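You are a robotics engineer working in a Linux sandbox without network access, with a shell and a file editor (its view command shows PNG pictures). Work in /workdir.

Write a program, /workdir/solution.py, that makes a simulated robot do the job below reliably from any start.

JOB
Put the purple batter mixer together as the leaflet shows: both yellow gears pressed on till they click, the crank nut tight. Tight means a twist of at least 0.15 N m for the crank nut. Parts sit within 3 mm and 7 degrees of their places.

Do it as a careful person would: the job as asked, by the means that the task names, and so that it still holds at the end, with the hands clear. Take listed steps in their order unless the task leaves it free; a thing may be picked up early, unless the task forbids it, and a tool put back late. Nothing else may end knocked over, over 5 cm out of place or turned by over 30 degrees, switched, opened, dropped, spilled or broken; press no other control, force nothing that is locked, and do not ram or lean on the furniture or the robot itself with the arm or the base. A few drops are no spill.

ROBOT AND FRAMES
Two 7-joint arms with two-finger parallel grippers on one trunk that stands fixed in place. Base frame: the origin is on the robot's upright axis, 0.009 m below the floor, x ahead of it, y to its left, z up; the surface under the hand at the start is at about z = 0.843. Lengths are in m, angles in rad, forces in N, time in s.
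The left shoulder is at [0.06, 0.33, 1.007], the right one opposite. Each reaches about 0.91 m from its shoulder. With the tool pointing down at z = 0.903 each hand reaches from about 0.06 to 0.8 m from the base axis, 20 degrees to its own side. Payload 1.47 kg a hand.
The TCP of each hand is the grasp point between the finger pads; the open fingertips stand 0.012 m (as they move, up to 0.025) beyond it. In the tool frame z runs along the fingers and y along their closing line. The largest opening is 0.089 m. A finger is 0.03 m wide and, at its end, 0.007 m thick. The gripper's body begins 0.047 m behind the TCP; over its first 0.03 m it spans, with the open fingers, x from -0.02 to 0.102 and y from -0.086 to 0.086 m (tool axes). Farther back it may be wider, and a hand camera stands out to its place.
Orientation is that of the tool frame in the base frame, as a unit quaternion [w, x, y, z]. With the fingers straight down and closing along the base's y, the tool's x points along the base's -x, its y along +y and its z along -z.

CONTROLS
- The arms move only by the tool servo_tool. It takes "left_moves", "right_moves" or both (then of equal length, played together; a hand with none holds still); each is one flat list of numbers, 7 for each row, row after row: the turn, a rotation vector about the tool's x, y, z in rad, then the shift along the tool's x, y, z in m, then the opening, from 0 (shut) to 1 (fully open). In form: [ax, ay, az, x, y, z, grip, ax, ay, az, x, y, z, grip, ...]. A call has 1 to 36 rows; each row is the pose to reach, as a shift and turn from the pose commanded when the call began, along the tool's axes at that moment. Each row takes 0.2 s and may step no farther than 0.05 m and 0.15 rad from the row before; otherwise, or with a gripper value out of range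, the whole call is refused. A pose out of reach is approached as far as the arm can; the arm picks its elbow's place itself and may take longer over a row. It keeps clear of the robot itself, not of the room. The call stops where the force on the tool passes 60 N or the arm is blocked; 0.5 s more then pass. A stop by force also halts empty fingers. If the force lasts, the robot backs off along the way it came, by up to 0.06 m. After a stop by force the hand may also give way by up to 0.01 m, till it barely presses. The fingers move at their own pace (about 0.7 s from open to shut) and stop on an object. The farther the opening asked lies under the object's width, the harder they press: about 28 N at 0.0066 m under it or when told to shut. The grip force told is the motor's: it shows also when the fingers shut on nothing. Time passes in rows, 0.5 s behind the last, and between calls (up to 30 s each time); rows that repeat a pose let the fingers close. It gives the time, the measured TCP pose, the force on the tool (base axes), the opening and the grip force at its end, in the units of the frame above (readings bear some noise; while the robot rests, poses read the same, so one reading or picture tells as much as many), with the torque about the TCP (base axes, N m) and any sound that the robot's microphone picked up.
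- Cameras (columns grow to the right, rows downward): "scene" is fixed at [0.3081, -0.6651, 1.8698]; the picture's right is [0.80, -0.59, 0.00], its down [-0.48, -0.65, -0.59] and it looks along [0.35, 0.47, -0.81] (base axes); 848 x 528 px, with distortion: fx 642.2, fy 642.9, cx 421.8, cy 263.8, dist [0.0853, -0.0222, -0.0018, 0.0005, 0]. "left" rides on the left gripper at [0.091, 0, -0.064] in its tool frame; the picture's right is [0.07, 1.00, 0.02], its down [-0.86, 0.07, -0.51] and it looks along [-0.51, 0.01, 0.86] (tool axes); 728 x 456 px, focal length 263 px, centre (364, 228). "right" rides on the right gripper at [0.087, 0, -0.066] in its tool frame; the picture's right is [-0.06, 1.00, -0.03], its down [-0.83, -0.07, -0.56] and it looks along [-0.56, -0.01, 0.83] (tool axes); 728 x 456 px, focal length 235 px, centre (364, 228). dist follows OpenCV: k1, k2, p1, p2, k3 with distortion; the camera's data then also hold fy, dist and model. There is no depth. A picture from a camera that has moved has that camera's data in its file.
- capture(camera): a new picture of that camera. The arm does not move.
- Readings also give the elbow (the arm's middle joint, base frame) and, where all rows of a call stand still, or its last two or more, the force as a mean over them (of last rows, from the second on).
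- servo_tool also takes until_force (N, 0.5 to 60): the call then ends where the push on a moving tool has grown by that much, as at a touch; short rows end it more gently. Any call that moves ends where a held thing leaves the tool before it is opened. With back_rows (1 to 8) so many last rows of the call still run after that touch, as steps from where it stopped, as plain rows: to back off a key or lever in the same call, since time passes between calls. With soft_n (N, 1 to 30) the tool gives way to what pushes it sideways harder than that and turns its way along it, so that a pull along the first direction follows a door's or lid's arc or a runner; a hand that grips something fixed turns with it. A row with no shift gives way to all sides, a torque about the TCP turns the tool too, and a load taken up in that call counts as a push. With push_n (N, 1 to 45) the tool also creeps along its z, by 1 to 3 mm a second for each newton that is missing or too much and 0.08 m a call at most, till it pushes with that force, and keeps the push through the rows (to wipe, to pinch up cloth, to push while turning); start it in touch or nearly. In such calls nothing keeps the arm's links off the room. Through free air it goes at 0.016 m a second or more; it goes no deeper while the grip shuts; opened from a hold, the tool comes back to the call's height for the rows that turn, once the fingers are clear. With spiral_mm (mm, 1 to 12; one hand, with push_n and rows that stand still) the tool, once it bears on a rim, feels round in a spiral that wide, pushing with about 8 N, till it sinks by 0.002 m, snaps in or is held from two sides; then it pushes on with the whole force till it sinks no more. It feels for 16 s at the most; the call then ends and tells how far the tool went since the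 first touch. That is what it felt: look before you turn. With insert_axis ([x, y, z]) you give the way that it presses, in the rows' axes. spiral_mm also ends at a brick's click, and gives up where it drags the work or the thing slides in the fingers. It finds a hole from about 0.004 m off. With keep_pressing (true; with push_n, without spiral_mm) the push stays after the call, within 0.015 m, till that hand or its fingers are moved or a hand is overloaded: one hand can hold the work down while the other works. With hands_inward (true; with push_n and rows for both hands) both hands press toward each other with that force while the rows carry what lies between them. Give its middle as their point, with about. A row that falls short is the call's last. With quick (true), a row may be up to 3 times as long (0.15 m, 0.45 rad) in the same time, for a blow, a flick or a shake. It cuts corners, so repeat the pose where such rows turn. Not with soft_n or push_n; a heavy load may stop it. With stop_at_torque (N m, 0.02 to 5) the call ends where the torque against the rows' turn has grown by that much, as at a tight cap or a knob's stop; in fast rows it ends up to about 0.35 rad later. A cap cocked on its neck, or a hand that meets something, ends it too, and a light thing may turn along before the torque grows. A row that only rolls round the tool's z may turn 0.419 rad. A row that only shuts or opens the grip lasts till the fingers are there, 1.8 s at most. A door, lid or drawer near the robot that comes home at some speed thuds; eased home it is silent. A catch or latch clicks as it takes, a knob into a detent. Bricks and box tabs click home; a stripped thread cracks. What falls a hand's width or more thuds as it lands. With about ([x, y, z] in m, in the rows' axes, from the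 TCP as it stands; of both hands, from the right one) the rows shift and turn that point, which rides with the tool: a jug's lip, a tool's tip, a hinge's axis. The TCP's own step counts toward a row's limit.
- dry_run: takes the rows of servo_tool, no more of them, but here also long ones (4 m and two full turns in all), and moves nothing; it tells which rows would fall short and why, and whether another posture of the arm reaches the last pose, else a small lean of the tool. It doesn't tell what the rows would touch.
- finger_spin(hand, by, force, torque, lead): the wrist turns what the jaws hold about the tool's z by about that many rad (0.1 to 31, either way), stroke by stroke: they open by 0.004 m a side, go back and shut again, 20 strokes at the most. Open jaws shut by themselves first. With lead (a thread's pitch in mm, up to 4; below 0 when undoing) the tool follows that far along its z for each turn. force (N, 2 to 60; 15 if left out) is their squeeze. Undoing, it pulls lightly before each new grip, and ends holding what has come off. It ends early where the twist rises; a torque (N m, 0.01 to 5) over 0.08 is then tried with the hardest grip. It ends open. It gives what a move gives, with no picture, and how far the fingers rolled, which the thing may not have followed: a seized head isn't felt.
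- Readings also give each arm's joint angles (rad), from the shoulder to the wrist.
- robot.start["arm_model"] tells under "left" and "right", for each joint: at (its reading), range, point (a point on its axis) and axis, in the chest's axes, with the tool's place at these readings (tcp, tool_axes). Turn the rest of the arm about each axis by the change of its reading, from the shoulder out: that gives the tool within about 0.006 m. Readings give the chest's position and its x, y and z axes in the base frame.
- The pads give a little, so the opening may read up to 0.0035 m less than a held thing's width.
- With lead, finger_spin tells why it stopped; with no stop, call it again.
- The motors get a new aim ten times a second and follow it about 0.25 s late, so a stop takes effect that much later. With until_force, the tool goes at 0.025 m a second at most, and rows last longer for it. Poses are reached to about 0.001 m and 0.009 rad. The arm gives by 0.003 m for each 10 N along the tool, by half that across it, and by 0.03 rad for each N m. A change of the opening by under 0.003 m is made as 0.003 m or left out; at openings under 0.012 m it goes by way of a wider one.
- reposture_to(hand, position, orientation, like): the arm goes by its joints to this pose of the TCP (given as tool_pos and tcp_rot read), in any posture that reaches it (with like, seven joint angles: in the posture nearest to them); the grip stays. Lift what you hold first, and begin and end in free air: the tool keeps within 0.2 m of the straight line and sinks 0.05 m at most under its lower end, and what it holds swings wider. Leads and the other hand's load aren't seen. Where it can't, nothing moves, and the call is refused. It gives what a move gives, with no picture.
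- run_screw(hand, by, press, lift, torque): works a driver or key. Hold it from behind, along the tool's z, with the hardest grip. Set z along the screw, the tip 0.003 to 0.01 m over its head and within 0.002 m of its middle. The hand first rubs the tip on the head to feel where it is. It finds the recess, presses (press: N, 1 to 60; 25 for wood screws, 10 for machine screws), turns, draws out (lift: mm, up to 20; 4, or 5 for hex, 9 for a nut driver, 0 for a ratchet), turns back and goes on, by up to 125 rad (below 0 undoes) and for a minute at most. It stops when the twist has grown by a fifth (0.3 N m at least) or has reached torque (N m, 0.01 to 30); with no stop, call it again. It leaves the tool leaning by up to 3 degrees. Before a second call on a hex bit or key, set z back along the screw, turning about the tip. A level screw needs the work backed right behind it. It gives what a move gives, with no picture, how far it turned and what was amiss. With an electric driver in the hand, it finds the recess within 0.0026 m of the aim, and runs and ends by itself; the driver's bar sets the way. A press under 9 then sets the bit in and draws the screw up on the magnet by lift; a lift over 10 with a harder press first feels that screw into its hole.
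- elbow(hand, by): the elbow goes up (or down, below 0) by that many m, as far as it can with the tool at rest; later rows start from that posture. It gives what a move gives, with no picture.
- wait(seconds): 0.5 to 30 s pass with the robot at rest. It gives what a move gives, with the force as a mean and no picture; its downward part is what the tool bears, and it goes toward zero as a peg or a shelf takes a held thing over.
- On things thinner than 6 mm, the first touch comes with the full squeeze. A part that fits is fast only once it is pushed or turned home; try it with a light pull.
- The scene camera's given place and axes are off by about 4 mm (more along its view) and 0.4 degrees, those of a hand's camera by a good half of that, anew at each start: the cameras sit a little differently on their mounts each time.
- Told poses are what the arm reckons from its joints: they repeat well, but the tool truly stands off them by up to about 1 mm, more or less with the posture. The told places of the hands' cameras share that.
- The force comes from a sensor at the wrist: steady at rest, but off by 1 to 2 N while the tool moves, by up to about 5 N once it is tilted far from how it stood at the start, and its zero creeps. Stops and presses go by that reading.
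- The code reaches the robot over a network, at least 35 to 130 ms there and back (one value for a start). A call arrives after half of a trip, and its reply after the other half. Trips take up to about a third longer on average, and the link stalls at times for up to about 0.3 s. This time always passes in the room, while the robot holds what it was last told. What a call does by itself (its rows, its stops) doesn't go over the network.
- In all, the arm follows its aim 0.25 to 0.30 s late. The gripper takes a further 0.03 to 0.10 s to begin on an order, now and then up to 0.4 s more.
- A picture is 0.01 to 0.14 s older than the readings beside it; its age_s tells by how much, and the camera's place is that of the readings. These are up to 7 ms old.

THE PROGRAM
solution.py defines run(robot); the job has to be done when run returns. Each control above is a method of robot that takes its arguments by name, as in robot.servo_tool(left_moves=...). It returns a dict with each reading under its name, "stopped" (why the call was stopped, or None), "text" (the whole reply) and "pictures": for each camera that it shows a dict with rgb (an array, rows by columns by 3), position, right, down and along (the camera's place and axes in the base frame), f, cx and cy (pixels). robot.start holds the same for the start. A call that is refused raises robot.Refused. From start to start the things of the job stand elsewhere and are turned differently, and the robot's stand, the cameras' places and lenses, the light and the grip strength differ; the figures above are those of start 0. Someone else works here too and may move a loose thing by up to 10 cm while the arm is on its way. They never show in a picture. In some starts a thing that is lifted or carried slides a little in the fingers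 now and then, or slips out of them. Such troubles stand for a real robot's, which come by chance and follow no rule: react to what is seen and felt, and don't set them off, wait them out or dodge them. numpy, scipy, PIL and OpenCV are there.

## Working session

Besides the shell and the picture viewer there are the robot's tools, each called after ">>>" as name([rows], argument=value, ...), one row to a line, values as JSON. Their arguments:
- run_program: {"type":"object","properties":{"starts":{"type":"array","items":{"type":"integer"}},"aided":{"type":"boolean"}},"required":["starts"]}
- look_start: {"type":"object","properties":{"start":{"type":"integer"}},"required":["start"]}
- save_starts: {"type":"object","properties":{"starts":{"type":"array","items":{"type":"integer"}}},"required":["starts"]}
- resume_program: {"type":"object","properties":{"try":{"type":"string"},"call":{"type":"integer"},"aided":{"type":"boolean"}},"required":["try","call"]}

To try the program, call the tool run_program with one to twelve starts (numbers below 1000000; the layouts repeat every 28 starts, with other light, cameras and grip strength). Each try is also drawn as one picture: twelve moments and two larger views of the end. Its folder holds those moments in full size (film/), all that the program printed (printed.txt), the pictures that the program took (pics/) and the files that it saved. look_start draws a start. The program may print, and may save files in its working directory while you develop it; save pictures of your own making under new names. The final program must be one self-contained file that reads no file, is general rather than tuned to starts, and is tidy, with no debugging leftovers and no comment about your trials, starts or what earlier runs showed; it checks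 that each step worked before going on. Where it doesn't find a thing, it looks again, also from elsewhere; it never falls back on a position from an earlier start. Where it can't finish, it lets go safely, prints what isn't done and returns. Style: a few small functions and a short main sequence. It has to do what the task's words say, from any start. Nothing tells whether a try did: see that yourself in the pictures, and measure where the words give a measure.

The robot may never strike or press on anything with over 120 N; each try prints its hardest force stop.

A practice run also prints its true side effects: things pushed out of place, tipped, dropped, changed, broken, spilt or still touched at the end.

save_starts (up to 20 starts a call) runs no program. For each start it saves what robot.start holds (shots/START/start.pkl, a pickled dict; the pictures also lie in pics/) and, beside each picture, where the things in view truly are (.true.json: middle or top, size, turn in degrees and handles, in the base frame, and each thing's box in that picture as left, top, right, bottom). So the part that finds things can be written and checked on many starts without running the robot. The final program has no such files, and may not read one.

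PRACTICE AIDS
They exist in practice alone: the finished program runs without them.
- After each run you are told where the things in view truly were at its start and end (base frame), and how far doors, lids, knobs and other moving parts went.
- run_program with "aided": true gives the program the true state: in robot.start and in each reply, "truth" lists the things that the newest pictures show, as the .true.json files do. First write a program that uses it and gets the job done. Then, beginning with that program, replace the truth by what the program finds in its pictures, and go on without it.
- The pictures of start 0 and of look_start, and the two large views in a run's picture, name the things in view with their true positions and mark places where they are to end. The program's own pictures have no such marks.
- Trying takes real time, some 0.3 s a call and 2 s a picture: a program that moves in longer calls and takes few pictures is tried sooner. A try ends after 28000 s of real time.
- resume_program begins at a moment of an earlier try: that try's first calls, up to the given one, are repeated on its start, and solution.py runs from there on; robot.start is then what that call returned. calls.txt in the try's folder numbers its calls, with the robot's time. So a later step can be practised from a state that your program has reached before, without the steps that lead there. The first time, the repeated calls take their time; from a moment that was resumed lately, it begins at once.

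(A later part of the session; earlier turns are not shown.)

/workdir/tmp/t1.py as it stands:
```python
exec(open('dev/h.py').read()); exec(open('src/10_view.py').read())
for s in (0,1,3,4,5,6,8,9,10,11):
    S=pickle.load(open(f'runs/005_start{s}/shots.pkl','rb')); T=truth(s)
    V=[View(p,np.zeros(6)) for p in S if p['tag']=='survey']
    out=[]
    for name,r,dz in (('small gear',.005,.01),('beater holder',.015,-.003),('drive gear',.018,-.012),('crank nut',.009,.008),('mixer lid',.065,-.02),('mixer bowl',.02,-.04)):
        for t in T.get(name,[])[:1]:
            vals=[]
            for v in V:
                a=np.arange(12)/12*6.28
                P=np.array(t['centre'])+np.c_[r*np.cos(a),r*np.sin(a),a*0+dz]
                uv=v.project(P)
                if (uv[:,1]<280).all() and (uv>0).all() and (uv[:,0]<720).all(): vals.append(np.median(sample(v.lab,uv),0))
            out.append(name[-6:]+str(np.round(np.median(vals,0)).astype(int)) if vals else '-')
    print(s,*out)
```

```bash
cd /workdir && cat src/00_head.py src/05_edges.py src/06_shapes.py src/10_view.py
```

```text
"""Assembles the batter mixer as its leaflet shows: beaters, lid, small gears, drive gear, crank, nut."""
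import functools
import itertools
from typing import NamedTuple

import cv2
import numpy as np
from scipy import ndimage
from scipy.spatial.transform import Rotation

UP = np.array([0.0, 0.0, 1.0])
RANDOM = np.random.default_rng(0)
MOUNT_DOUBT = (0.002, 0.002, 0.004, 0.004, 0.004, 0.004)      # of a camera's told place (m) and axes (rad)
BOWL_DOUBT = (0.01, 0.01, 0.01, 0, 0, 0.1, 0.03, 0.05)        # of the bowl's place, turn and scale


class Trouble(Exception):
    """Something didn't go as it should."""


def unit(v):
    return v / (np.linalg.norm(v, axis=-1, keepdims=True) + 1e-12)


def wrap(angle, period=2 * np.pi):
    return (angle + period / 2) % period - period / 2


def heading(v):
    return np.arctan2(v[..., 1], v[..., 0])


def turned(yaw, tilt=0.0):
    return Rotation.from_euler("ZX", (yaw, tilt)).as_matrix()


def span(half, step):
    return np.arange(-round(half / step), round(half / step) + 1) * step


def box(*ranges):
    return np.array(list(itertools.product(*ranges)), float)


def lattice(low, high, step):
    return np.stack(np.meshgrid(*map(np.arange, low, high, np.broadcast_to(step, 3)), indexing="ij"), -1)


# ---------------------------------------------------------------- outlines, in mm at a bowl of 150 x 95 mm
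# An edge is a point, a direction, a radius (for the side of a cylinder), the change of Lab colour from its outside
# to its inside, and the face that it borders: the top, the bottom or none.

ANY, LIGHT, DARK = (0, 0, 0), (1, 0, 0), (-1, 0, 0)
PURPLE, GREEN, YELLOW = (-0.3, 0.85, -0.5), (-0.3, -0.8, 0.6), (0.3, 0, 1)


def ring(radius, z, sense=ANY, count=24, x=0):
    a = np.arange(count) * 2 * np.pi / count
    return np.array([[x + radius * c, radius * s, z, -s, c, 0, 0, *sense, 1] for c, s in zip(np.cos(a), np.sin(a))])


def line(a, b, sense=ANY, count=6, radius=0):
    way = np.subtract(b, a)
    return np.array([[*(a + way * (k + 0.5) / count), *unit(way), radius, *sense, radius == 0] for k in range(count)])


def square(half, z, sense=ANY, count=5):
    corners = [(-half, -half, z), (half, -half, z), (half, half, z), (-half, half, z)]
    return np.vstack([line(corners[k - 1], corners[k], sense, count) for k in range(4)])


def rod(radius, z0, z1, sense=ANY, count=6, x=0):
    low, high = (x, 0, z0), (x, 0, z1)
    return np.vstack([line(low, high, sense, count, radius), line(high, low, sense, count, radius)])


def around(count, edges):
    turns = (turned(2 * np.pi * k / count).T for k in range(count))
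    return np.vstack([np.c_[edges[:, :3] @ turn, edges[:, 3:6] @ turn, edges[:, 6:]] for turn in turns])


def teeth(count, root, tip, z, sense):
    flanks = line((root, -1.7, z), (tip, -0.7, z), sense, 2), line((tip, 0.7, z), (root, 1.7, z), sense, 2)
    return around(count, np.vstack(flanks))


def under(edges):
    """The same edges as those of a bottom face."""
    return edges * (1, 1, 1, -1, -1, -1, 1, 1, 1, 1, -1)


SOCKET_Z, RIM_Z, LID_Z, BOSS_Z, POST_Z = 25.2, 95, 88.7, 15.5, 70
SIDES = (34.5, -34.5)
RIM = ring(75, RIM_Z, PURPLE, 48)
SOCKETS = np.vstack([ring(8, SOCKET_Z, LIGHT, 20, x) for x in SIDES])
DISC = ring(76.5, 13.5, LIGHT, 60)
HOLES = np.vstack([ring(3.2, BOSS_Z, DARK, 12, x) for x in SIDES])
BOSSES = np.vstack([ring(10.25, BOSS_Z, LIGHT, 20, x) for x in SIDES])
POST = rod(3.75, 42, 66, ANY, 8)
HUB = np.vstack([ring(3, 20, DARK, 16), ring(7.8, 20, YELLOW, 20)])


class Kind(NamedTuple):
    name: str
    edges: np.ndarray       # what the cameras see of it
    bulk: np.ndarray        # what must not be run into
    colour: tuple = ANY     # its telling patch of colour,
    mark: tuple = ()        # with that patch's place and radius
    falls: tuple = ()       # the tilts at which it rests, other than upright
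    period: float = 0       # the turn after which it fits again; 0 if it is round
    grip: tuple = ()        # the height of the fingertips on it, and its width there


BOWL = Kind("bowl", np.vstack([RIM, ring(72, RIM_Z, DARK, 60), SOCKETS]), np.vstack([ring(74, RIM_Z, count=90), SOCKETS]))
BEATER = Kind("beater",
              np.vstack([rod(2.9, 2, 24), rod(2.9, 30, 60), rod(6, 66, 81, LIGHT, 8), rod(2.9, 85, 116, ANY, 8),
                         ring(6, 82, LIGHT, 12), under(ring(6, 65, LIGHT, 12)), around(4, rod(1.3, 39, 54, ANY, 3, 20.5))]),
              np.vstack([line((0, 0, -3), (0, 0, 121), count=20)] + [ring(19, z, count=12) for z in (27, 40, 53, 65)]),
              LIGHT, (0, 0, 73.5, 7), (1.3, 1.45, 1.6, 1.8), 0, (69, 12))
LID = Kind("lid", np.vstack([DISC, HOLES, BOSSES, POST]),
           np.vstack([DISC, ring(70, 0, count=40), ring(35, BOSS_Z), ring(4, POST_Z, count=6)]
                     + [line((-22, y, 40), (22, y, 40)) for y in (-58, 58)]),
           LIGHT, (0, 0, 13, 70), (), np.pi, (30, 8))
GEAR = Kind("small gear",
            np.vstack([HUB, teeth(10, 9.5, 13, 5, YELLOW), rod(7.8, 10, 20, YELLOW, 4), under(ring(3, 0, DARK, 16)),
                       under(teeth(10, 9.5, 13, 0, YELLOW))]),
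            np.vstack([ring(13.3, 0, count=12), ring(13.3, 8, count=12), ring(7.8, 20, count=8)]),
            YELLOW, (0, 0, 9, 10), (1.6, 2.0, np.pi), 0, (9.5, 16))
DRIVE = Kind("drive gear",
             np.vstack([square(4.15, 40, DARK, 8), teeth(20, 21, 24.5, 8, GREEN), under(teeth(20, 21, 24.5, 0, GREEN)),
                        rod(13.5, 10, 24, GREEN, 4), rod(8, 26, 40, GREEN, 4)]),
             np.vstack([ring(24.8, 0), ring(24.8, 8), ring(13.5, 24, count=12), square(7.4, 40, count=2)]),
             GREEN, (0, 0, 10, 20), (2.05, np.pi), np.pi / 2, (26.5, 15))
CRANK = Kind("crank",
             np.vstack([square(7.75, 16, DARK, 7), square(12.45, 16), line((16, -7, 6), (44, -7, 6)),
                        line((44, 7, 6), (16, 7, 6)), rod(9.2, 12, 32, PURPLE, x=56), ring(9, 34, PURPLE, 16, 56)]),
             np.vstack([square(12.5, 0, count=3), square(12.5, 16, count=3), line((12, 0, 0), (67, 0, 0)),
                        ring(9.2, 36, count=8, x=56)]),
             PURPLE, (56, 0, 22, 10), (1.6, -1.6), np.pi, (3, 25))
NUT = Kind("crank nut",
           np.vstack([ring(4.05, 16, DARK, 16), ring(5.6, 16, YELLOW, 20), ring(13, 15, PURPLE, 30),
                      rod(13, 1, 15, PURPLE, 4), under(ring(13, 1, PURPLE, 30))]),
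           np.vstack([ring(13, 0, count=12), ring(13, 16, count=12)]),
           PURPLE, (0, 0, 8, 12), (np.pi / 2,), 0, (3, 26))


# ---------------------------------------------------------------- pictures

def sample(image, pixels):
    """Bilinear values of an image at an array of pixels; zero outside it."""
    flat = pixels.reshape(-1, 2).astype(np.float32)
    rows = np.resize(flat, (len(flat) // 200 + 1, 200, 2))
    values = cv2.remap(image, rows, None, cv2.INTER_LINEAR)
    return values.reshape(-1, *image.shape[2:])[:len(flat)].reshape(pixels.shape[:-1] + image.shape[2:])


class View:
    """A picture, balanced so that the table is mid grey, with its camera and that camera's mounting error."""

    def __init__(self, picture, error, table, hidden=()):
        self.data, self.error = picture, error
        rgb = picture["rgb"].astype(np.float32)
        self.open = np.ones(rgb.shape[:2], np.uint8)
        for corners in hidden:
            cv2.fillConvexPoly(self.open, cv2.convexHull(self.project(corners).astype(np.int32)), 0)
        pixels = self.project(lattice((0.33, -0.4, table), (0.8, 0.4, table + 0.001), 0.01))
        shown = sample(rgb, pixels)[sample(self.open, pixels) > 0]
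        grey = shown[np.ptp(shown, axis=1) < 0.3 * shown.mean(1)]
        rgb *= 0.45 / (np.median(grey, axis=0) if len(grey) > 50 else np.median(rgb[self.open > 0]))
        self.lab = cv2.cvtColor(cv2.GaussianBlur(np.minimum(rgb, 1), (0, 0), 0.7), cv2.COLOR_RGB2Lab)

    def frame(self):
        told = np.array([self.data[k] for k in ("right", "down", "along")])
        return self.data["position"] + self.error[:3] @ told, cv2.Rodrigues(self.error[3:])[0] @ told

    def project(self, points):
        centre, frame = self.frame()
        d, local = self.data, (points - centre) @ frame.T
        depth = np.maximum(local[..., 2], 0.004)
        x, y = np.clip(local[..., 0] / depth, -30, 30), np.clip(local[..., 1] / depth, -30, 30)
        if "dist" in d:
            k1, k2, p1, p2, k3 = d["dist"]
            r = np.minimum(x * x + y * y, 1.5)
            gain = 1 + r * (k1 + r * (k2 + r * k3)) + 2 * (p1 * y + p2 * x)
            x, y = x * gain + p2 * r, y * gain + p1 * r
        return np.stack([d["cx"] - 0.5 + d["f"] * x, d["cy"] - 0.5 + d.get("fy", d["f"]) * y], -1)

    def shows(self, point):
        return sample(self.open, self.project(point[None]))[0] > 0

    def pixels(self, length, point):
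        """How many pixels a length at this point covers."""
        return length * self.data["f"] / np.linalg.norm(point - self.data["position"])

    def tinted(self, colour, size=0):
        """Where the picture shows a colour; LIGHT means lighter than what lies within `size` pixels."""
        light, a, b = cv2.split(self.lab)
        if colour == LIGHT:
            ground = cv2.morphologyEx(light, cv2.MORPH_OPEN, np.ones((int(size) + 3,) * 2))
            return cv2.dilate(np.clip((light - np.maximum(ground, 38)) / 16, 0, 1) * (np.hypot(a, b) < 14), None)
        masks = {PURPLE: (a > 11) & (b < -0.25 * a) & (b > -1.2 * a), GREEN: (a < -11) & (b > 4),
                 YELLOW: (b > 20) & (b > 0.6 * light) & (a < 0.3 * b)}
        return masks[colour].astype(np.float32)

    def busy(self):
        """Where the picture shows something other than bare table."""
        light, a, b = cv2.split(cv2.GaussianBlur(self.lab, (0, 0), 1.0))
        detail = np.abs(light - cv2.GaussianBlur(light, (0, 0), 3))
        odd = (detail > 0.4 + 3 * np.median(detail)) | (np.hypot(a, b) > 11) | (abs(light - 50) > 22)
        labels = ndimage.label(cv2.morphologyEx(odd.astype(np.uint8), cv2.MORPH_CLOSE, np.ones((21, 21))) == 0)[0]
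        return ((labels == 0) | (np.bincount(labels.ravel())[labels] < labels.size / 20)).astype(np.float32)
```

```bash
cd /workdir && cat src/20_match.py src/30_find.py
```

```text
# ---------------------------------------------------------------- matching outlines to pictures

class Body(NamedTuple):
    """A part in the room: its foot point, its axes, and its scale across and along its own axis."""
    kind: Kind
    pos: np.ndarray
    axes: np.ndarray
    scale: np.ndarray

    def at(self, x=0.0, y=0.0, z=0.0):
        return self.pos + self.axes @ (self.scale[[0, 0, 1]] * (x, y, z))

    def points(self, edges):
        return self.pos[..., None, :] + edges[:, :3] * self.scale[[0, 0, 1]] @ np.swapaxes(self.axes, -1, -2)

    def moved(self, change, basis=np.eye(3)):
        """Shifted (3), turned (3) and rescaled (2) by `change`; a list of changes gives as many bodies in one."""
        change = np.asarray(change, float)
        turn = Rotation.from_rotvec(change[..., 3:6] @ basis.T).as_matrix()
        gain = 1 + change[6:8] if change.shape == (8,) else 1
        pos = self.mark + turn @ (self.pos - self.mark) + change[..., :3] @ basis.T
        return Body(self.kind, pos, turn @ self.axes, self.scale * gain)

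    def showing(self, *edges):
        return self._replace(kind=self.kind._replace(edges=np.vstack(edges)))

    @property
    def mark(self):
        return self.at(*self.kind.mark[:3])

    @property
    def bulk(self):
        return self.points(self.kind.bulk)

    @property
    def yaw(self):
        return heading(self.axes[:, 0])

    @property
    def tilt(self):
        return np.arccos(np.clip(self.axes[2, 2], -1, 1))


def outline(body, view):
    """Pixels of the body's edges in a view, and the picture's inward normals there; zero where an edge is hidden."""
    edges, points = body.kind.edges, body.points(body.kind.edges)
    along, sight = edges[:, 3:6] @ np.swapaxes(body.axes, -1, -2), view.frame()[0] - points
    points = points + unit(np.cross(along, sight)) * edges[:, 6:7] * body.scale[0]
    face = edges[:, 10:] * body.axes[..., None, :, 2]
    flank_shows = ((np.cross(along, face) * sight).sum(-1) > 0) & (edges[:, 7] > -1)
    sign = np.where((face * sight).sum(-1) >= 0, 1.0, -1.0 * flank_shows)
    pixels = view.project(points)
    tangent = unit(view.project(points + 1e-4 * along) - pixels)
    return pixels, tangent[..., ::-1] * (1, -1) * (sign * sample(view.open, pixels))[..., None]


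def contrast(body, view, pixels, normals, gap):
    """The step in colour across the outline, counted in the sense that each edge should have."""
    step = sample(view.lab, pixels + gap * normals) - sample(view.lab, pixels - gap * normals)
    sense = body.kind.edges[:, 7:10]
    return np.where(sense.any(1), (step * sense).sum(-1), np.maximum(np.linalg.norm(step, axis=-1) - 2, 0))


def search(body, views, changes, gap=0.001, basis=np.eye(3)):
    """The one of the changed bodies whose outline the views show best."""
    scores = []
    for chunk in np.array_split(changes, len(changes) * len(body.kind.edges) // 100000 + 1):
        bodies, score = body.moved(chunk, basis), np.zeros(len(chunk))
        for view in views:
            strength = contrast(body, view, *outline(bodies, view), max(1.3, view.pixels(gap, body.mark)))
            score += np.maximum(np.tanh(strength / 12), -0.2).sum(1)
        scores.append(score)
    return body.moved(changes[np.concatenate(scores).argmax()], basis)


def grid(*ranges):
    """All combinations of up to six ranges (shifts, then turns) as changes for `search`."""
    ranges += (0,) * (6 - len(ranges))
    return np.stack(np.meshgrid(*ranges), -1).reshape(-1, 6).astype(float)


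def nearest_edges(body, view, reach):
    """Per outline point: its pixel, its normal, the way along the normal to the picture's edge, and a weight."""
    pixels, normals = outline(body, view)
    steps = np.arange(-reach, reach + 0.1, 0.5)
    profile = contrast(body, view, pixels + steps[:, None, None] * normals, normals, 1.0)
    left, mid, right = profile[:-2], profile[1:-1], profile[2:]
    peaks = np.tanh(mid / 12) * ((mid > left) & (mid >= right) & (mid > 2.5))
    best = (peaks * (1 - 0.5 * (steps[1:-1, None] / reach) ** 2)).argmax(0), np.arange(len(pixels))
    way = steps[1:-1][best[0]] + 0.25 * (right - left)[best] / np.maximum((2 * mid - left - right)[best], 1e-6)
    return pixels, normals, np.clip(way, -reach, reach), peaks[best]


def refine(body, views, freedom, reach=4, basis=np.eye(3), cameras=()):
    """Least-squares fit of the outline to the views; `freedom` is the doubt in the body's shift, turn and scale.

    The mounting errors listed in `cameras` are fitted along with it, in place."""
    doubt = np.r_[freedom, np.zeros(8 - len(freedom)), np.tile(MOUNT_DOUBT, len(cameras))]
    free, start = np.flatnonzero(doubt), [error.copy() for error in cameras]

    def apply(x):
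        for k, error in enumerate(cameras):
            error[:] = start[k] + (x * doubt)[8 + 6 * k:14 + 6 * k]
        return body.moved((x * doubt)[:8], basis)

    x = np.zeros(len(doubt))
    for band in (reach, reach, (reach + 2) // 2, 2, 2):
        found = [nearest_edges(apply(x), view, band) for view in views]
        pixels, normals, way, weight = (np.concatenate(part) for part in zip(*found))
        nudged = (apply(x + 1e-3 * np.eye(len(x))[k]) for k in free)
        slope = np.array([((np.concatenate([outline(b, v)[0] for v in views]) - pixels) * normals).sum(1) / 1e-3
                          for b in nudged])
        step = np.zeros(len(free))
        for width in band * np.array([1, 0.5, 0.25, 0.25]):
            trust = slope * weight / (1 + ((way - step @ slope) / width) ** 2) ** 2
            step = np.linalg.solve(trust @ slope.T + np.eye(len(free)), trust @ way - x[free])
        x[free] += step
    return apply(x)


def support(body, views):
    """The share of the body's outline that the views show."""
    hits = total = 0
    for view in views:
        _, normals, way, weight = nearest_edges(body, view, 2)
        hits += (np.minimum(2 * weight, 1) * (abs(way) < 1.2)).sum()
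        total += normals.any(1).sum()
    return hits / max(total, len(body.kind.edges) / 2)


# ---------------------------------------------------------------- finding things

SURE, LIKELY = 0.55, 0.33       # shares of an outline that have to show


def votes(points, views, images, doubt=0.7):
    """The mean of the images at the points, over the views that show them; lowered where those are few."""
    total, count = np.zeros(points.shape[:-1]), np.full(points.shape[:-1], doubt)
    for view, image in zip(views, images):
        values = sample(cv2.merge([image * view.open, view.open.astype(np.float32)]), view.project(points))
        total, count = total + values[..., 0], count + values[..., 1]
    return total / count


def fit_sockets(bowl, views):
    """The bowl with this rim, turned and made as high as its two sockets show."""
    sockets = search(bowl.showing(SOCKETS), views, grid(0, 0, span(0.014, 0.002), 0, 0, span(1.57, 0.04)), 0.002)
    rim = bowl.at(z=RIM_Z)
    height = (rim - sockets.at(z=SOCKET_Z))[2] / (RIM_Z - SOCKET_Z)
    return Body(BOWL, rim - UP * RIM_Z * height, sockets.axes, np.array([bowl.scale[0], height]))


def find_bowl(views, ceiling):
    """The bowl, whose foot gives the table's height and whose size gives that of all parts."""
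    points = lattice((0.15, -0.7, ceiling - 0.55), (1.1, 0.7, ceiling - 0.1), 0.015)
    score = ndimage.gaussian_filter(votes(points, views, [v.tinted(PURPLE) for v in views]) ** 2, 2.5)
    bowl = Body(BOWL, points.reshape(-1, 3)[score.argmax()] - 0.05 * UP, np.eye(3), np.full(2, 0.001)).showing(RIM)
    bowl = search(bowl, views, grid(span(0.03, 0.006), span(0.03, 0.006), span(0.04, 0.008)), 0.011)
    bowl = refine(bowl, views, (0.01, 0.01, 0.01, 0, 0, 0, 0.1), reach=12)
    return refine(fit_sockets(bowl, views), views, BOWL_DOUBT, reach=5)


def patches(kind, views, points):
    """The places near a lattice's points where the views agree on the kind's patch of colour, the clearest first."""
    radius, step = kind.mark[3] / 1000, points[1, 0, 0, 0] - points[0, 0, 0, 0]
    heights = [view.data["position"][2] - points[0, 0, 0, 2] for view in views]
    images = [view.tinted(kind.colour, 4 * radius * view.data["f"] / h) for view, h in zip(views, heights)]
    score, width = votes(points, views, images) ** 2, np.array([1, 1, 0]) * radius / step
    score = ndimage.gaussian_filter(score, 0.5 * width) - ndimage.gaussian_filter(score, 1.5 * width)
    peaks = (score == ndimage.maximum_filter(score, 3 * width + (3, 3, 11))) & (score > 0.02)
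    crowding = votes(points[:, :, :1], views, [view.busy for view in views])
    score *= 1.1 - ndimage.gaussian_filter(crowding, width + (5, 5, 0))
    for point in points[peaks][np.argsort(-score[peaks])]:
        near = lattice(point - 1.6 * radius, point + 1.7 * radius, radius / 5)
        middle = np.average(near.reshape(-1, 3), 0, votes(near, views, images).ravel() ** 8 + 1e-12)
        yield np.r_[middle[:2], point[2]] if kind is LID else middle


def pose_at(body, views, table):
    """The best fit of the body, in any heading, with its patch of colour about where it is now."""
    air = body.bulk[:, 2].min() - table
    if abs(air) < (0.008 if body.tilt else 0.02):
        body = body._replace(pos=body.pos - air * UP)
    wide, fine, lean = 0.002 + body.kind.mark[3] / 12000, span(0.003, 0.001), 0.1 * (body.tilt > 0)
    body = search(body, views, grid(0, 0, 0, 0, 0, span(3.14, 0.05)), 0.002)
    body = search(body, views, grid(span(2 * wide, wide / 2), span(2 * wide, wide / 2)), wide)
    body = search(body, views, grid(fine, fine, 0, 0, 0, span(0.1, 0.05)))
    body = search(body, views, grid(0, 0, 0, 0, 0, span(3.14, 0.03)), basis=body.axes)
    body = search(body, views, grid(fine, fine, span(0.004, 0.002)))
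    return refine(body, views, (0.003, 0.003, 0.003, lean, lean, 0.05))


def find_parts(kind, views, bowl, low, high, count, known=()):
    """Up to `count` parts of a kind, other than the known ones, that the views show between two corners."""
    found, table = [], bowl.pos[2]
    points = lattice((*low, table + 0.008), (*high, table + 0.18), (0.006, 0.006, 0.01))
    for mark in itertools.islice(patches(kind, views, points), 14):
        near, fits = sorted((view for view in views if view.shows(mark)), key=lambda v: -v.pixels(1, mark))[:5], []
        for tilt in (0, *kind.falls) if len(near) > 1 else ():
            body = Body(kind, np.zeros(3), turned(0, tilt), bowl.scale)
            body = body._replace(pos=mark - body.mark)
            if body.bulk[:, 2].min() > table - 0.02:
                body = pose_at(body, near, table)
                odd = 0.05 * (tilt != 0 and kind is not BEATER) + 0.1 * (body.bulk[:, 2].min() > table + 0.02)
                fits.append((support(body, near) - odd, body))
        found += fits
        best = distinct(found, known)[:count]
        if sum(score > SURE for score, _ in best) == count:
            break
    return [body for score, body in distinct(found, known)[:count] if score > LIKELY]


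def distinct(fits, known):
    """The best of each cluster of (score, body), the surest first, but for those that are known bodies."""
    kept = []
    for score, body in sorted(fits, key=lambda fit: -fit[0]):
        if all(np.linalg.norm(body.mark - other.mark) > 0.018 for other in [*known, *(b for _, b in kept)]):
            kept.append((score, body))
    return kept
```

```bash
cd /workdir && cat src/35_room.py src/40_hand.py dev/hook.py dev/h.py dev/t1.py
```

```text
# ---------------------------------------------------------------- what is in the way

CORNER, CELL, BARRED = np.array([0.1, -0.8]), 0.0025, 100
COLUMNS = lattice((*CORNER + 0.005, 0), (1.1, 0.8, 0.265), 0.01)


def skyline(views, table):
    """Over a 1 cm grid: the greatest height of things that the views allow, and where the table lies bare."""
    share = votes(COLUMNS + table * UP, views, [view.busy for view in views], 1e-3)
    gaps = np.cumsum(ndimage.maximum_filter(share, (1, 1, 2)) < 0.75, 2)
    labels = ndimage.label(ndimage.binary_opening(share[..., 0] < 0.75, iterations=2))[0]
    bare = labels == np.bincount(labels[25:65, 50:110].ravel(), minlength=2)[1:].argmax() + 1
    top = cv2.fillConvexPoly(np.zeros(bare.shape), cv2.convexHull(np.argwhere(bare.T).astype(np.int32)), 1)
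    return 0.01 * (gaps < 3).sum(2) * (share[..., 0] > 0.75) * ndimage.binary_erosion(top, iterations=2), bare


def footprint(body, margin):
    """The cells of the 1 cm grid that lie under a body or within `margin` of it."""
    corners = cv2.convexHull(((body.bulk[:, :2] - CORNER) / 0.01).astype(np.int32)[:, ::-1].copy())
    covered = cv2.fillConvexPoly(np.zeros(COLUMNS.shape[:2]), corners, 1)
    return ndimage.distance_transform_edt(covered == 0) <= margin / 0.01


def cells(points):
    index = np.clip(((points[..., :2] - CORNER) / CELL).astype(int), 0, (399, 639))
    return index[..., 0], index[..., 1]


def grown(heights, sideways, upward):
    disc = cv2.getStructuringElement(cv2.MORPH_ELLIPSE, (2 * round(sideways / CELL) + 1,) * 2)
    return cv2.dilate((heights + upward * (heights > 0)).astype(np.float32), disc)


class Room:
    """Height maps of the known bodies, which bar the way, and of the other things, whose heights are upper bounds."""

    def __init__(self, table, clutter, bodies):
        known, clutter = np.zeros((400, 640)), np.kron(clutter, np.ones((4, 4)))
        for body in bodies:
            np.maximum.at(known, cells(body.bulk), body.bulk[:, 2] - table)
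        both = np.maximum(known, clutter)
        self.table, self.for_arm = table, grown(both, 0.05, 0.05)
        self.levels = [(BARRED, grown(known, 0.004, 0)), (1.5, grown(clutter, 0.005, 0.005)),
                       (0.3, grown(both, 0.01, 0.006)), (0.1, grown(both, 0.022, 0.018))]

    def cost(self, hand, poses, width, held=None):
        """For each pose: how near the hand, its load and its arm come to things and to the ends of the arm's reach."""
        shape = hand.shape(width) if held is None else np.vstack([hand.shape(width), held.bulk])
        points = poses[:, None, :3] + shape @ np.swapaxes(tool_axes(poses), 1, 2) - self.table * UP
        where = cells(points)
        cost = sum(weight * np.sqrt((points[..., 2] < heights[where]).sum(1)) for weight, heights in self.levels)
        strain, links = hand.arm(poses)
        height = links[..., 2] - self.table
        return cost + strain + 3 * (height < self.for_arm[cells(links)]).sum(1) + BARRED * (height < 0.065).any(1)
# ---------------------------------------------------------------- the hands

FLIP = np.diag([1.0, -1.0, -1.0])
OPENING, TIP = 0.089, 0.025         # widest opening; how far nearly shut fingertips stand beyond the TCP


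class Trouble(Exception):
    """A step didn't go as it should."""


def tool_axes(pose):
    """A pose is x, y, z, the heading of the camera's side, the lean toward it, and the lean sideways."""
    angles = np.asarray(pose, float)[..., 3:] * (1, -1, 1)
    return (Rotation.from_euler("ZYX", angles.reshape(-1, 3)).as_matrix() @ FLIP).reshape(angles.shape + (3,))


def pose_of(pos, axes):
    return np.concatenate([pos, Rotation.from_matrix(axes @ FLIP).as_euler("ZYX") * (1, -1, 1)], -1)


class Hand:
    def __init__(self, robot, side):
        self.robot, self.side, self.sign = robot, side, 1 if side == "left" else -1
        self.shoulder = np.add(robot.start["chest position"], robot.start["arm_model"][side]["point"][0])
        self.error, self.grip = np.zeros(6), 1.0
        self.read(robot.start)
        self.aim = self.pose

    def read(self, reply):
        self.reply, self.pos = reply, np.array(reply[self.side + "_tool_pos"])
        self.axes = Rotation.from_quat(np.roll(reply[self.side + "_tcp_rot"], -1)).as_matrix()
        self.pose, self.width = pose_of(self.pos, self.axes), reply[self.side + "_grip_width"]
        self.force, self.torque = np.array(reply[self.side + "_ft_force"]), np.array(reply[self.side + "_wrist_torque"])
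        return reply

    def view(self, picture):
        """The picture as a view in which the fingers and the gripper's body are masked out."""
        half, tip = self.width / 2, TIP + 0.002 if self.width < 0.08 else 0.015
        solids = [box((-0.02, 0.03), (-0.06, 0.06), (-0.08, -0.05))]
        for s in (1, -1):
            solids.append(box((-0.017, 0.017), (s * (half - 0.001), s * (half + 0.012)), (-0.03, tip)))
            solids.append(box((-0.02, 0.022), (s * half, s * (half + 0.04)), (-0.08, tip - 0.037)))
        return View(picture, self.error, [self.pos + solid @ self.axes.T for solid in solids])

    def look(self):
        return self.view(self.robot.capture(camera=self.side)["pictures"][self.side])

    def rows(self, poses):
        axes = tool_axes(self.aim)
        turns = Rotation.from_matrix(axes.T @ tool_axes(poses)).as_rotvec()
        rows = np.c_[turns, (poses[:, :3] - self.aim[:3]) @ axes, np.full(len(poses), self.grip)]
        return {self.side + "_moves": rows.ravel().tolist()}

    def play(self, poses, **options):
        """Runs through the poses, one a row, and keeps track of the commanded pose, from which rows count."""
        poses = np.atleast_2d(poses)
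        self.read(self.robot.servo_tool(**self.rows(poses), **options))
        miss, gain = wrap(self.pose - poses[-1]), np.array([0.4, 0.4, 0.4, 0.1, 0.1, 0.1])
        if "now the measured one" in self.reply["text"] or np.abs(miss[3:]).max() > 0.05:
            gain[:] = 1
        elif options or np.linalg.norm(miss[:3]) > 0.002:
            gain = np.r_[np.full(2, np.linalg.norm(miss[:2]) > 0.002), 1, 0, 0, 0]
        self.aim = poses[-1] + gain * miss
        return self.reply["stopped"]

    def twist(self, pose):
        """The pose's heading against the way out from the shoulder; the wrist ends near half a turn either way."""
        out = pose[..., :2] - self.shoulder[:2]
        return wrap(pose[..., 3] - np.arctan2(out[..., 1], out[..., 0]))

    def between(self, a, b, step=0.03):
        """Rows from one pose to another, turning the way round that the wrist allows."""
        way = b - a
        way[3] = wrap(way[3] - self.twist(b) + self.twist(a)) + self.twist(b) - self.twist(a)
        count = int(max(np.linalg.norm(way[:3]) / step, np.abs(way[3:]).sum() / 0.14)) + 1
        return a + np.arange(1, count + 1)[:, None] / count * way

    def move(self, pose, step=0.03, exact=False):
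        rows = self.between(self.aim, np.asarray(pose, float), step)
        for k in range(0, len(rows), 36):
            if self.play(rows[k:k + 36]):
                raise Trouble(f"the {self.side} hand was stopped: {self.reply['stopped']}")

    def shifted(self, shift, turn=0.0):
        return self.aim + np.r_[shift, turn, 0, 0]

    def jaws(self, width):
        self.grip = float(np.clip(width / OPENING, 0, 1))
        self.play([self.aim] * 2)

    def touch(self, depth, force):
        """Goes straight down by `depth`, or till the push has grown by `force`."""
        return self.play(self.between(self.aim, self.shifted(-depth * UP), max(0.0015, depth / 30)), until_force=force)

    def press(self, force, turns=(0,) * 5, **options):
        """Pushes along the fingers while turning through `turns` about the upright."""
        stopped = self.play([self.shifted((0, 0, 0), turn) for turn in turns], push_n=force, **options)
        if not stopped:
            self.play([self.aim] * 8, push_n=1)
        return stopped

# ---- development hooks
import pickle, time, traceback
LOG, SHOTS = open('log.txt', 'w'), []
def log(*a): print(*a, file=LOG, flush=True)
def r(x, n=1, k=1000): return np.round(np.asarray(x, float) * k, n).tolist()
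_read, _view = Hand.read, View.__init__
def read(s, rep):
    _read(s, rep)
    extra = [l for l in rep['text'].split('\n') if not l.startswith(('left_', 'right_', 'chest', 't:')) and 'joints allow' not in l]
    log('   .', rep.get('t'), s.side[0], r(s.pos), r(s.pose[3:], 3, 1), 'F', s.force.tolist(), 'T', s.torque.tolist(), 'w', r(s.width), rep[s.side + '_gripper_force'], 'q', r(rep[s.side + '_joint angles'], 1, 1), extra or '')
    return rep
def view(s, picture, error, hidden=()):
    _view(s, picture, error, hidden); s.n = len(SHOTS)
    SHOTS.append((picture, error, hidden))
Hand.read, View.__init__ = read, view
FITS = []
def draw(tag, bodies, views, size=300):
    for v in views:
        px = np.vstack([outline(b, v)[0] for b in bodies])
        c = (px.min(0) + px.max(0)) / 2; h = min(400, np.ptp(px, axis=0).max() / 2 + 12); k = size / 2 / h
        im = cv2.warpAffine(v.data['rgb'][:, :, ::-1], np.array([[k, 0, size / 2 - k * c[0]], [0, k, size / 2 - k * c[1]]]), (size, size), flags=cv2.INTER_CUBIC)
        im = np.clip(im * (215 / max(60, np.percentile(im, 99.5))), 0, 255).astype(np.uint8)
        for q in (px - c) * k + size / 2: cv2.circle(im, (int(round(q[0])), int(round(q[1]))), 1, (0, 0, 255), -1)
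        cv2.putText(im, f'{tag} #{v.n}', (3, 14), 0, 0.5, (255, 255, 0), 2)
        os.makedirs('fits', exist_ok=True); cv2.imwrite(f'fits/{len(FITS):03d}.png', im); FITS.append(tag)
import os
_run = run
def run(robot):
    t0 = time.process_time()
    try: _run(robot)
    finally:
        pickle.dump(SHOTS, open('views.pkl', 'wb')); log('cpu', time.process_time() - t0)
import numpy as np, cv2, pickle, glob, json, sys, time
from scipy.spatial.transform import Rotation as Rot
from scipy import ndimage
sys.path.insert(0,'/workdir/dev')
from mont import mont
np.set_printoptions(precision=4, suppress=True, linewidth=170)
CO=0.5
def unit(v): return v/np.linalg.norm(v,axis=-1,keepdims=True)
def truth(s):
    th={}
    for n in (s,):
        for f in glob.glob(f'/workdir/shots/{n}/pics/*.true.json'):
            for t in json.load(open(f))['things']:
                th[(t['name'],round(t['centre'][0],1),round(t['centre'][1],2))]=t
    T={}
    for t in th.values(): T.setdefault(t['name'],[]).append(t)
    return T
from typing import NamedTuple
Rotation=Rot
MOUNT_DOUBT=[.003]*3+[.004]*3
def unit(v): return v/(np.linalg.norm(v,axis=-1,keepdims=True)+1e-12)
def Rz(a): return Rot.from_euler('z',a).as_matrix()
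def box(x,y,z): return np.array([(a,b,c) for a in x for b in y for c in z],float)
def mkview(p,err,table):
    if p['cam']=='scene': return View(p,err['scene'],table)
    w=p['width']/2
    hid=[box((-.017,.017),(s*(w-.002),s*(w+.012)),(-.03,.015+0.3*(.0444-w))) for s in (1,-1)]+[box((-.02,.022),(s*w,s*(w+.04)),(-.08,-.022)) for s in (1,-1)]+[box((-.02,.031),(-.06,.06),(-.08,-.044))]
    return View(p,err[p['cam']],table,[p['p']+h@p['R'].T for h in hid])
def show(bodies,views,size=400,cols=4,pad=10,out='/workdir/tmp/v.png',ret=False,dots=True):
    ims=[]
    for v in views:
        px=np.vstack([outline(b,v)[0] for b in bodies])
        c=(px.min(0)+px.max(0))/2; h=min(400,np.ptp(px,axis=0).max()/2+pad); k=size/2/h
        M=np.array([[k,0,size/2-k*c[0]],[0,k,size/2-k*c[1]]])
        im=cv2.warpAffine(v.data['rgb'][:,:,::-1],M,(size,size),flags=cv2.INTER_CUBIC)
        im=np.clip(im*(215/max(60,np.percentile(im,99.5))),0,255).astype(np.uint8)
        if dots:
            for q in (px-c)*k+size/2: cv2.circle(im,(int(round(q[0])),int(round(q[1]))),1,(0,0,255),-1)
        ims.append(im)
    if ret: return ims
    mont(ims,out,cols)

def hmap(H,bare,s,table,k=4):
    im=cv2.applyColorMap((H*900).astype(np.uint8),cv2.COLORMAP_JET); im[H==0]=200; im[bare]=255
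    im=cv2.resize(im,(160*k,100*k),interpolation=cv2.INTER_NEAREST)
    for nme,ts in truth(s).items():
        for t in ts:
            c=(int((t['centre'][1]+.8)*100*k),int((t['centre'][0]-.1)*100*k))
            if 'leaf' not in nme: cv2.circle(im,c,int(t['size'][0]*50*k),(0,0,0),1)
            cv2.putText(im,'%s %.0f'%(nme.split()[-1],100*(t['foot_top_z'][1]-table)),(c[0]+8,c[1]-8),0,.4,(0,0,0),1)
    return im
import sys; sys.path[:0]=['/workdir/dev']
exec(open('/workdir/dev/h.py').read())
for f in sorted(glob.glob('/workdir/src/*.py')): exec(open(f).read())
NAMES={'beater':'wire beater','lid':'mixer lid','small gear':'small gear','drive gear':'drive gear','crank':'mixer crank','crank nut':'crank nut'}
MID={'beater':(0,0,59),'lid':(0,0,35),'small gear':(0,0,10),'drive gear':(0,0,20),'crank':(27,0,18),'crank nut':(0,0,8)}
def load(s):
    S=pickle.load(open(f'/workdir/runs/005_start{s}/shots.pkl','rb')); err={c:np.zeros(6) for c in('left','right','scene')}
    V=[(p['tag'],mkview(p,err,truth(s)['mixer bowl'][0]['foot_top_z'][0])) for p in S]
    bowl=find_bowl([v for t,v in V if t in('start','high','scene')],1.1)
    W=[v for (t,v),p in zip(V,S) if p['cam']!='scene']
    for k in (8,4): bowl=refine(fit_sockets(bowl,W),W,BOWL_DOUBT,k,cameras=[err['left'],err['right']])
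    return bowl,[v for (t,v),p in zip(V,S) if t in('survey','high','start') and p['cam']!='scene']
if __name__=='__main__':
  LAST=[0]; IMS=[]; _d=distinct
  def distinct(*a): LAST[0]=_d(*a); return LAST[0]
  for s in map(int,sys.argv[1:]):
    bowl,V=load(s); T=truth(s); t0=time.time(); print('==',s,len(V),round(1000*(bowl.pos[2]-T['mixer bowl'][0]['foot_top_z'][0]),1))
    for kind in (BEATER,LID,GEAR,DRIVE,CRANK,NUT):
        o=[]
        got=find_parts(kind,V,bowl,(0.25,-0.7),(1.02,0.7),2 if kind is BEATER or kind is GEAR else 1)
        if kind is BEATER: IMS+=[show([b],sorted((v for v in V if v.shows(b.mark)),key=lambda v:-v.pixels(1,b.mark))[1:2],300,ret=True)[0] for b in got]
        for sc,b in LAST[0][:4]:
            d=min([np.linalg.norm((b.at(*MID[kind.name])-t['centre'])[:2]) for t in T.get(NAMES[kind.name],[])]+[9])
            o.append(f'{sc:.2f}/{d*1000:.0f}mm/{np.degrees(b.tilt):.0f}'+('' if d<0.02 else f'@{b.mark[0]:.2f},{b.mark[1]:.2f},{b.mark[2]-bowl.pos[2]:.2f}'))
        print(' |',kind.name,*o,end='')
    print('   t',round(time.time()-t0,1))
  mont(IMS,f'/workdir/tmp/v{sys.argv[1]}.png',5)
```

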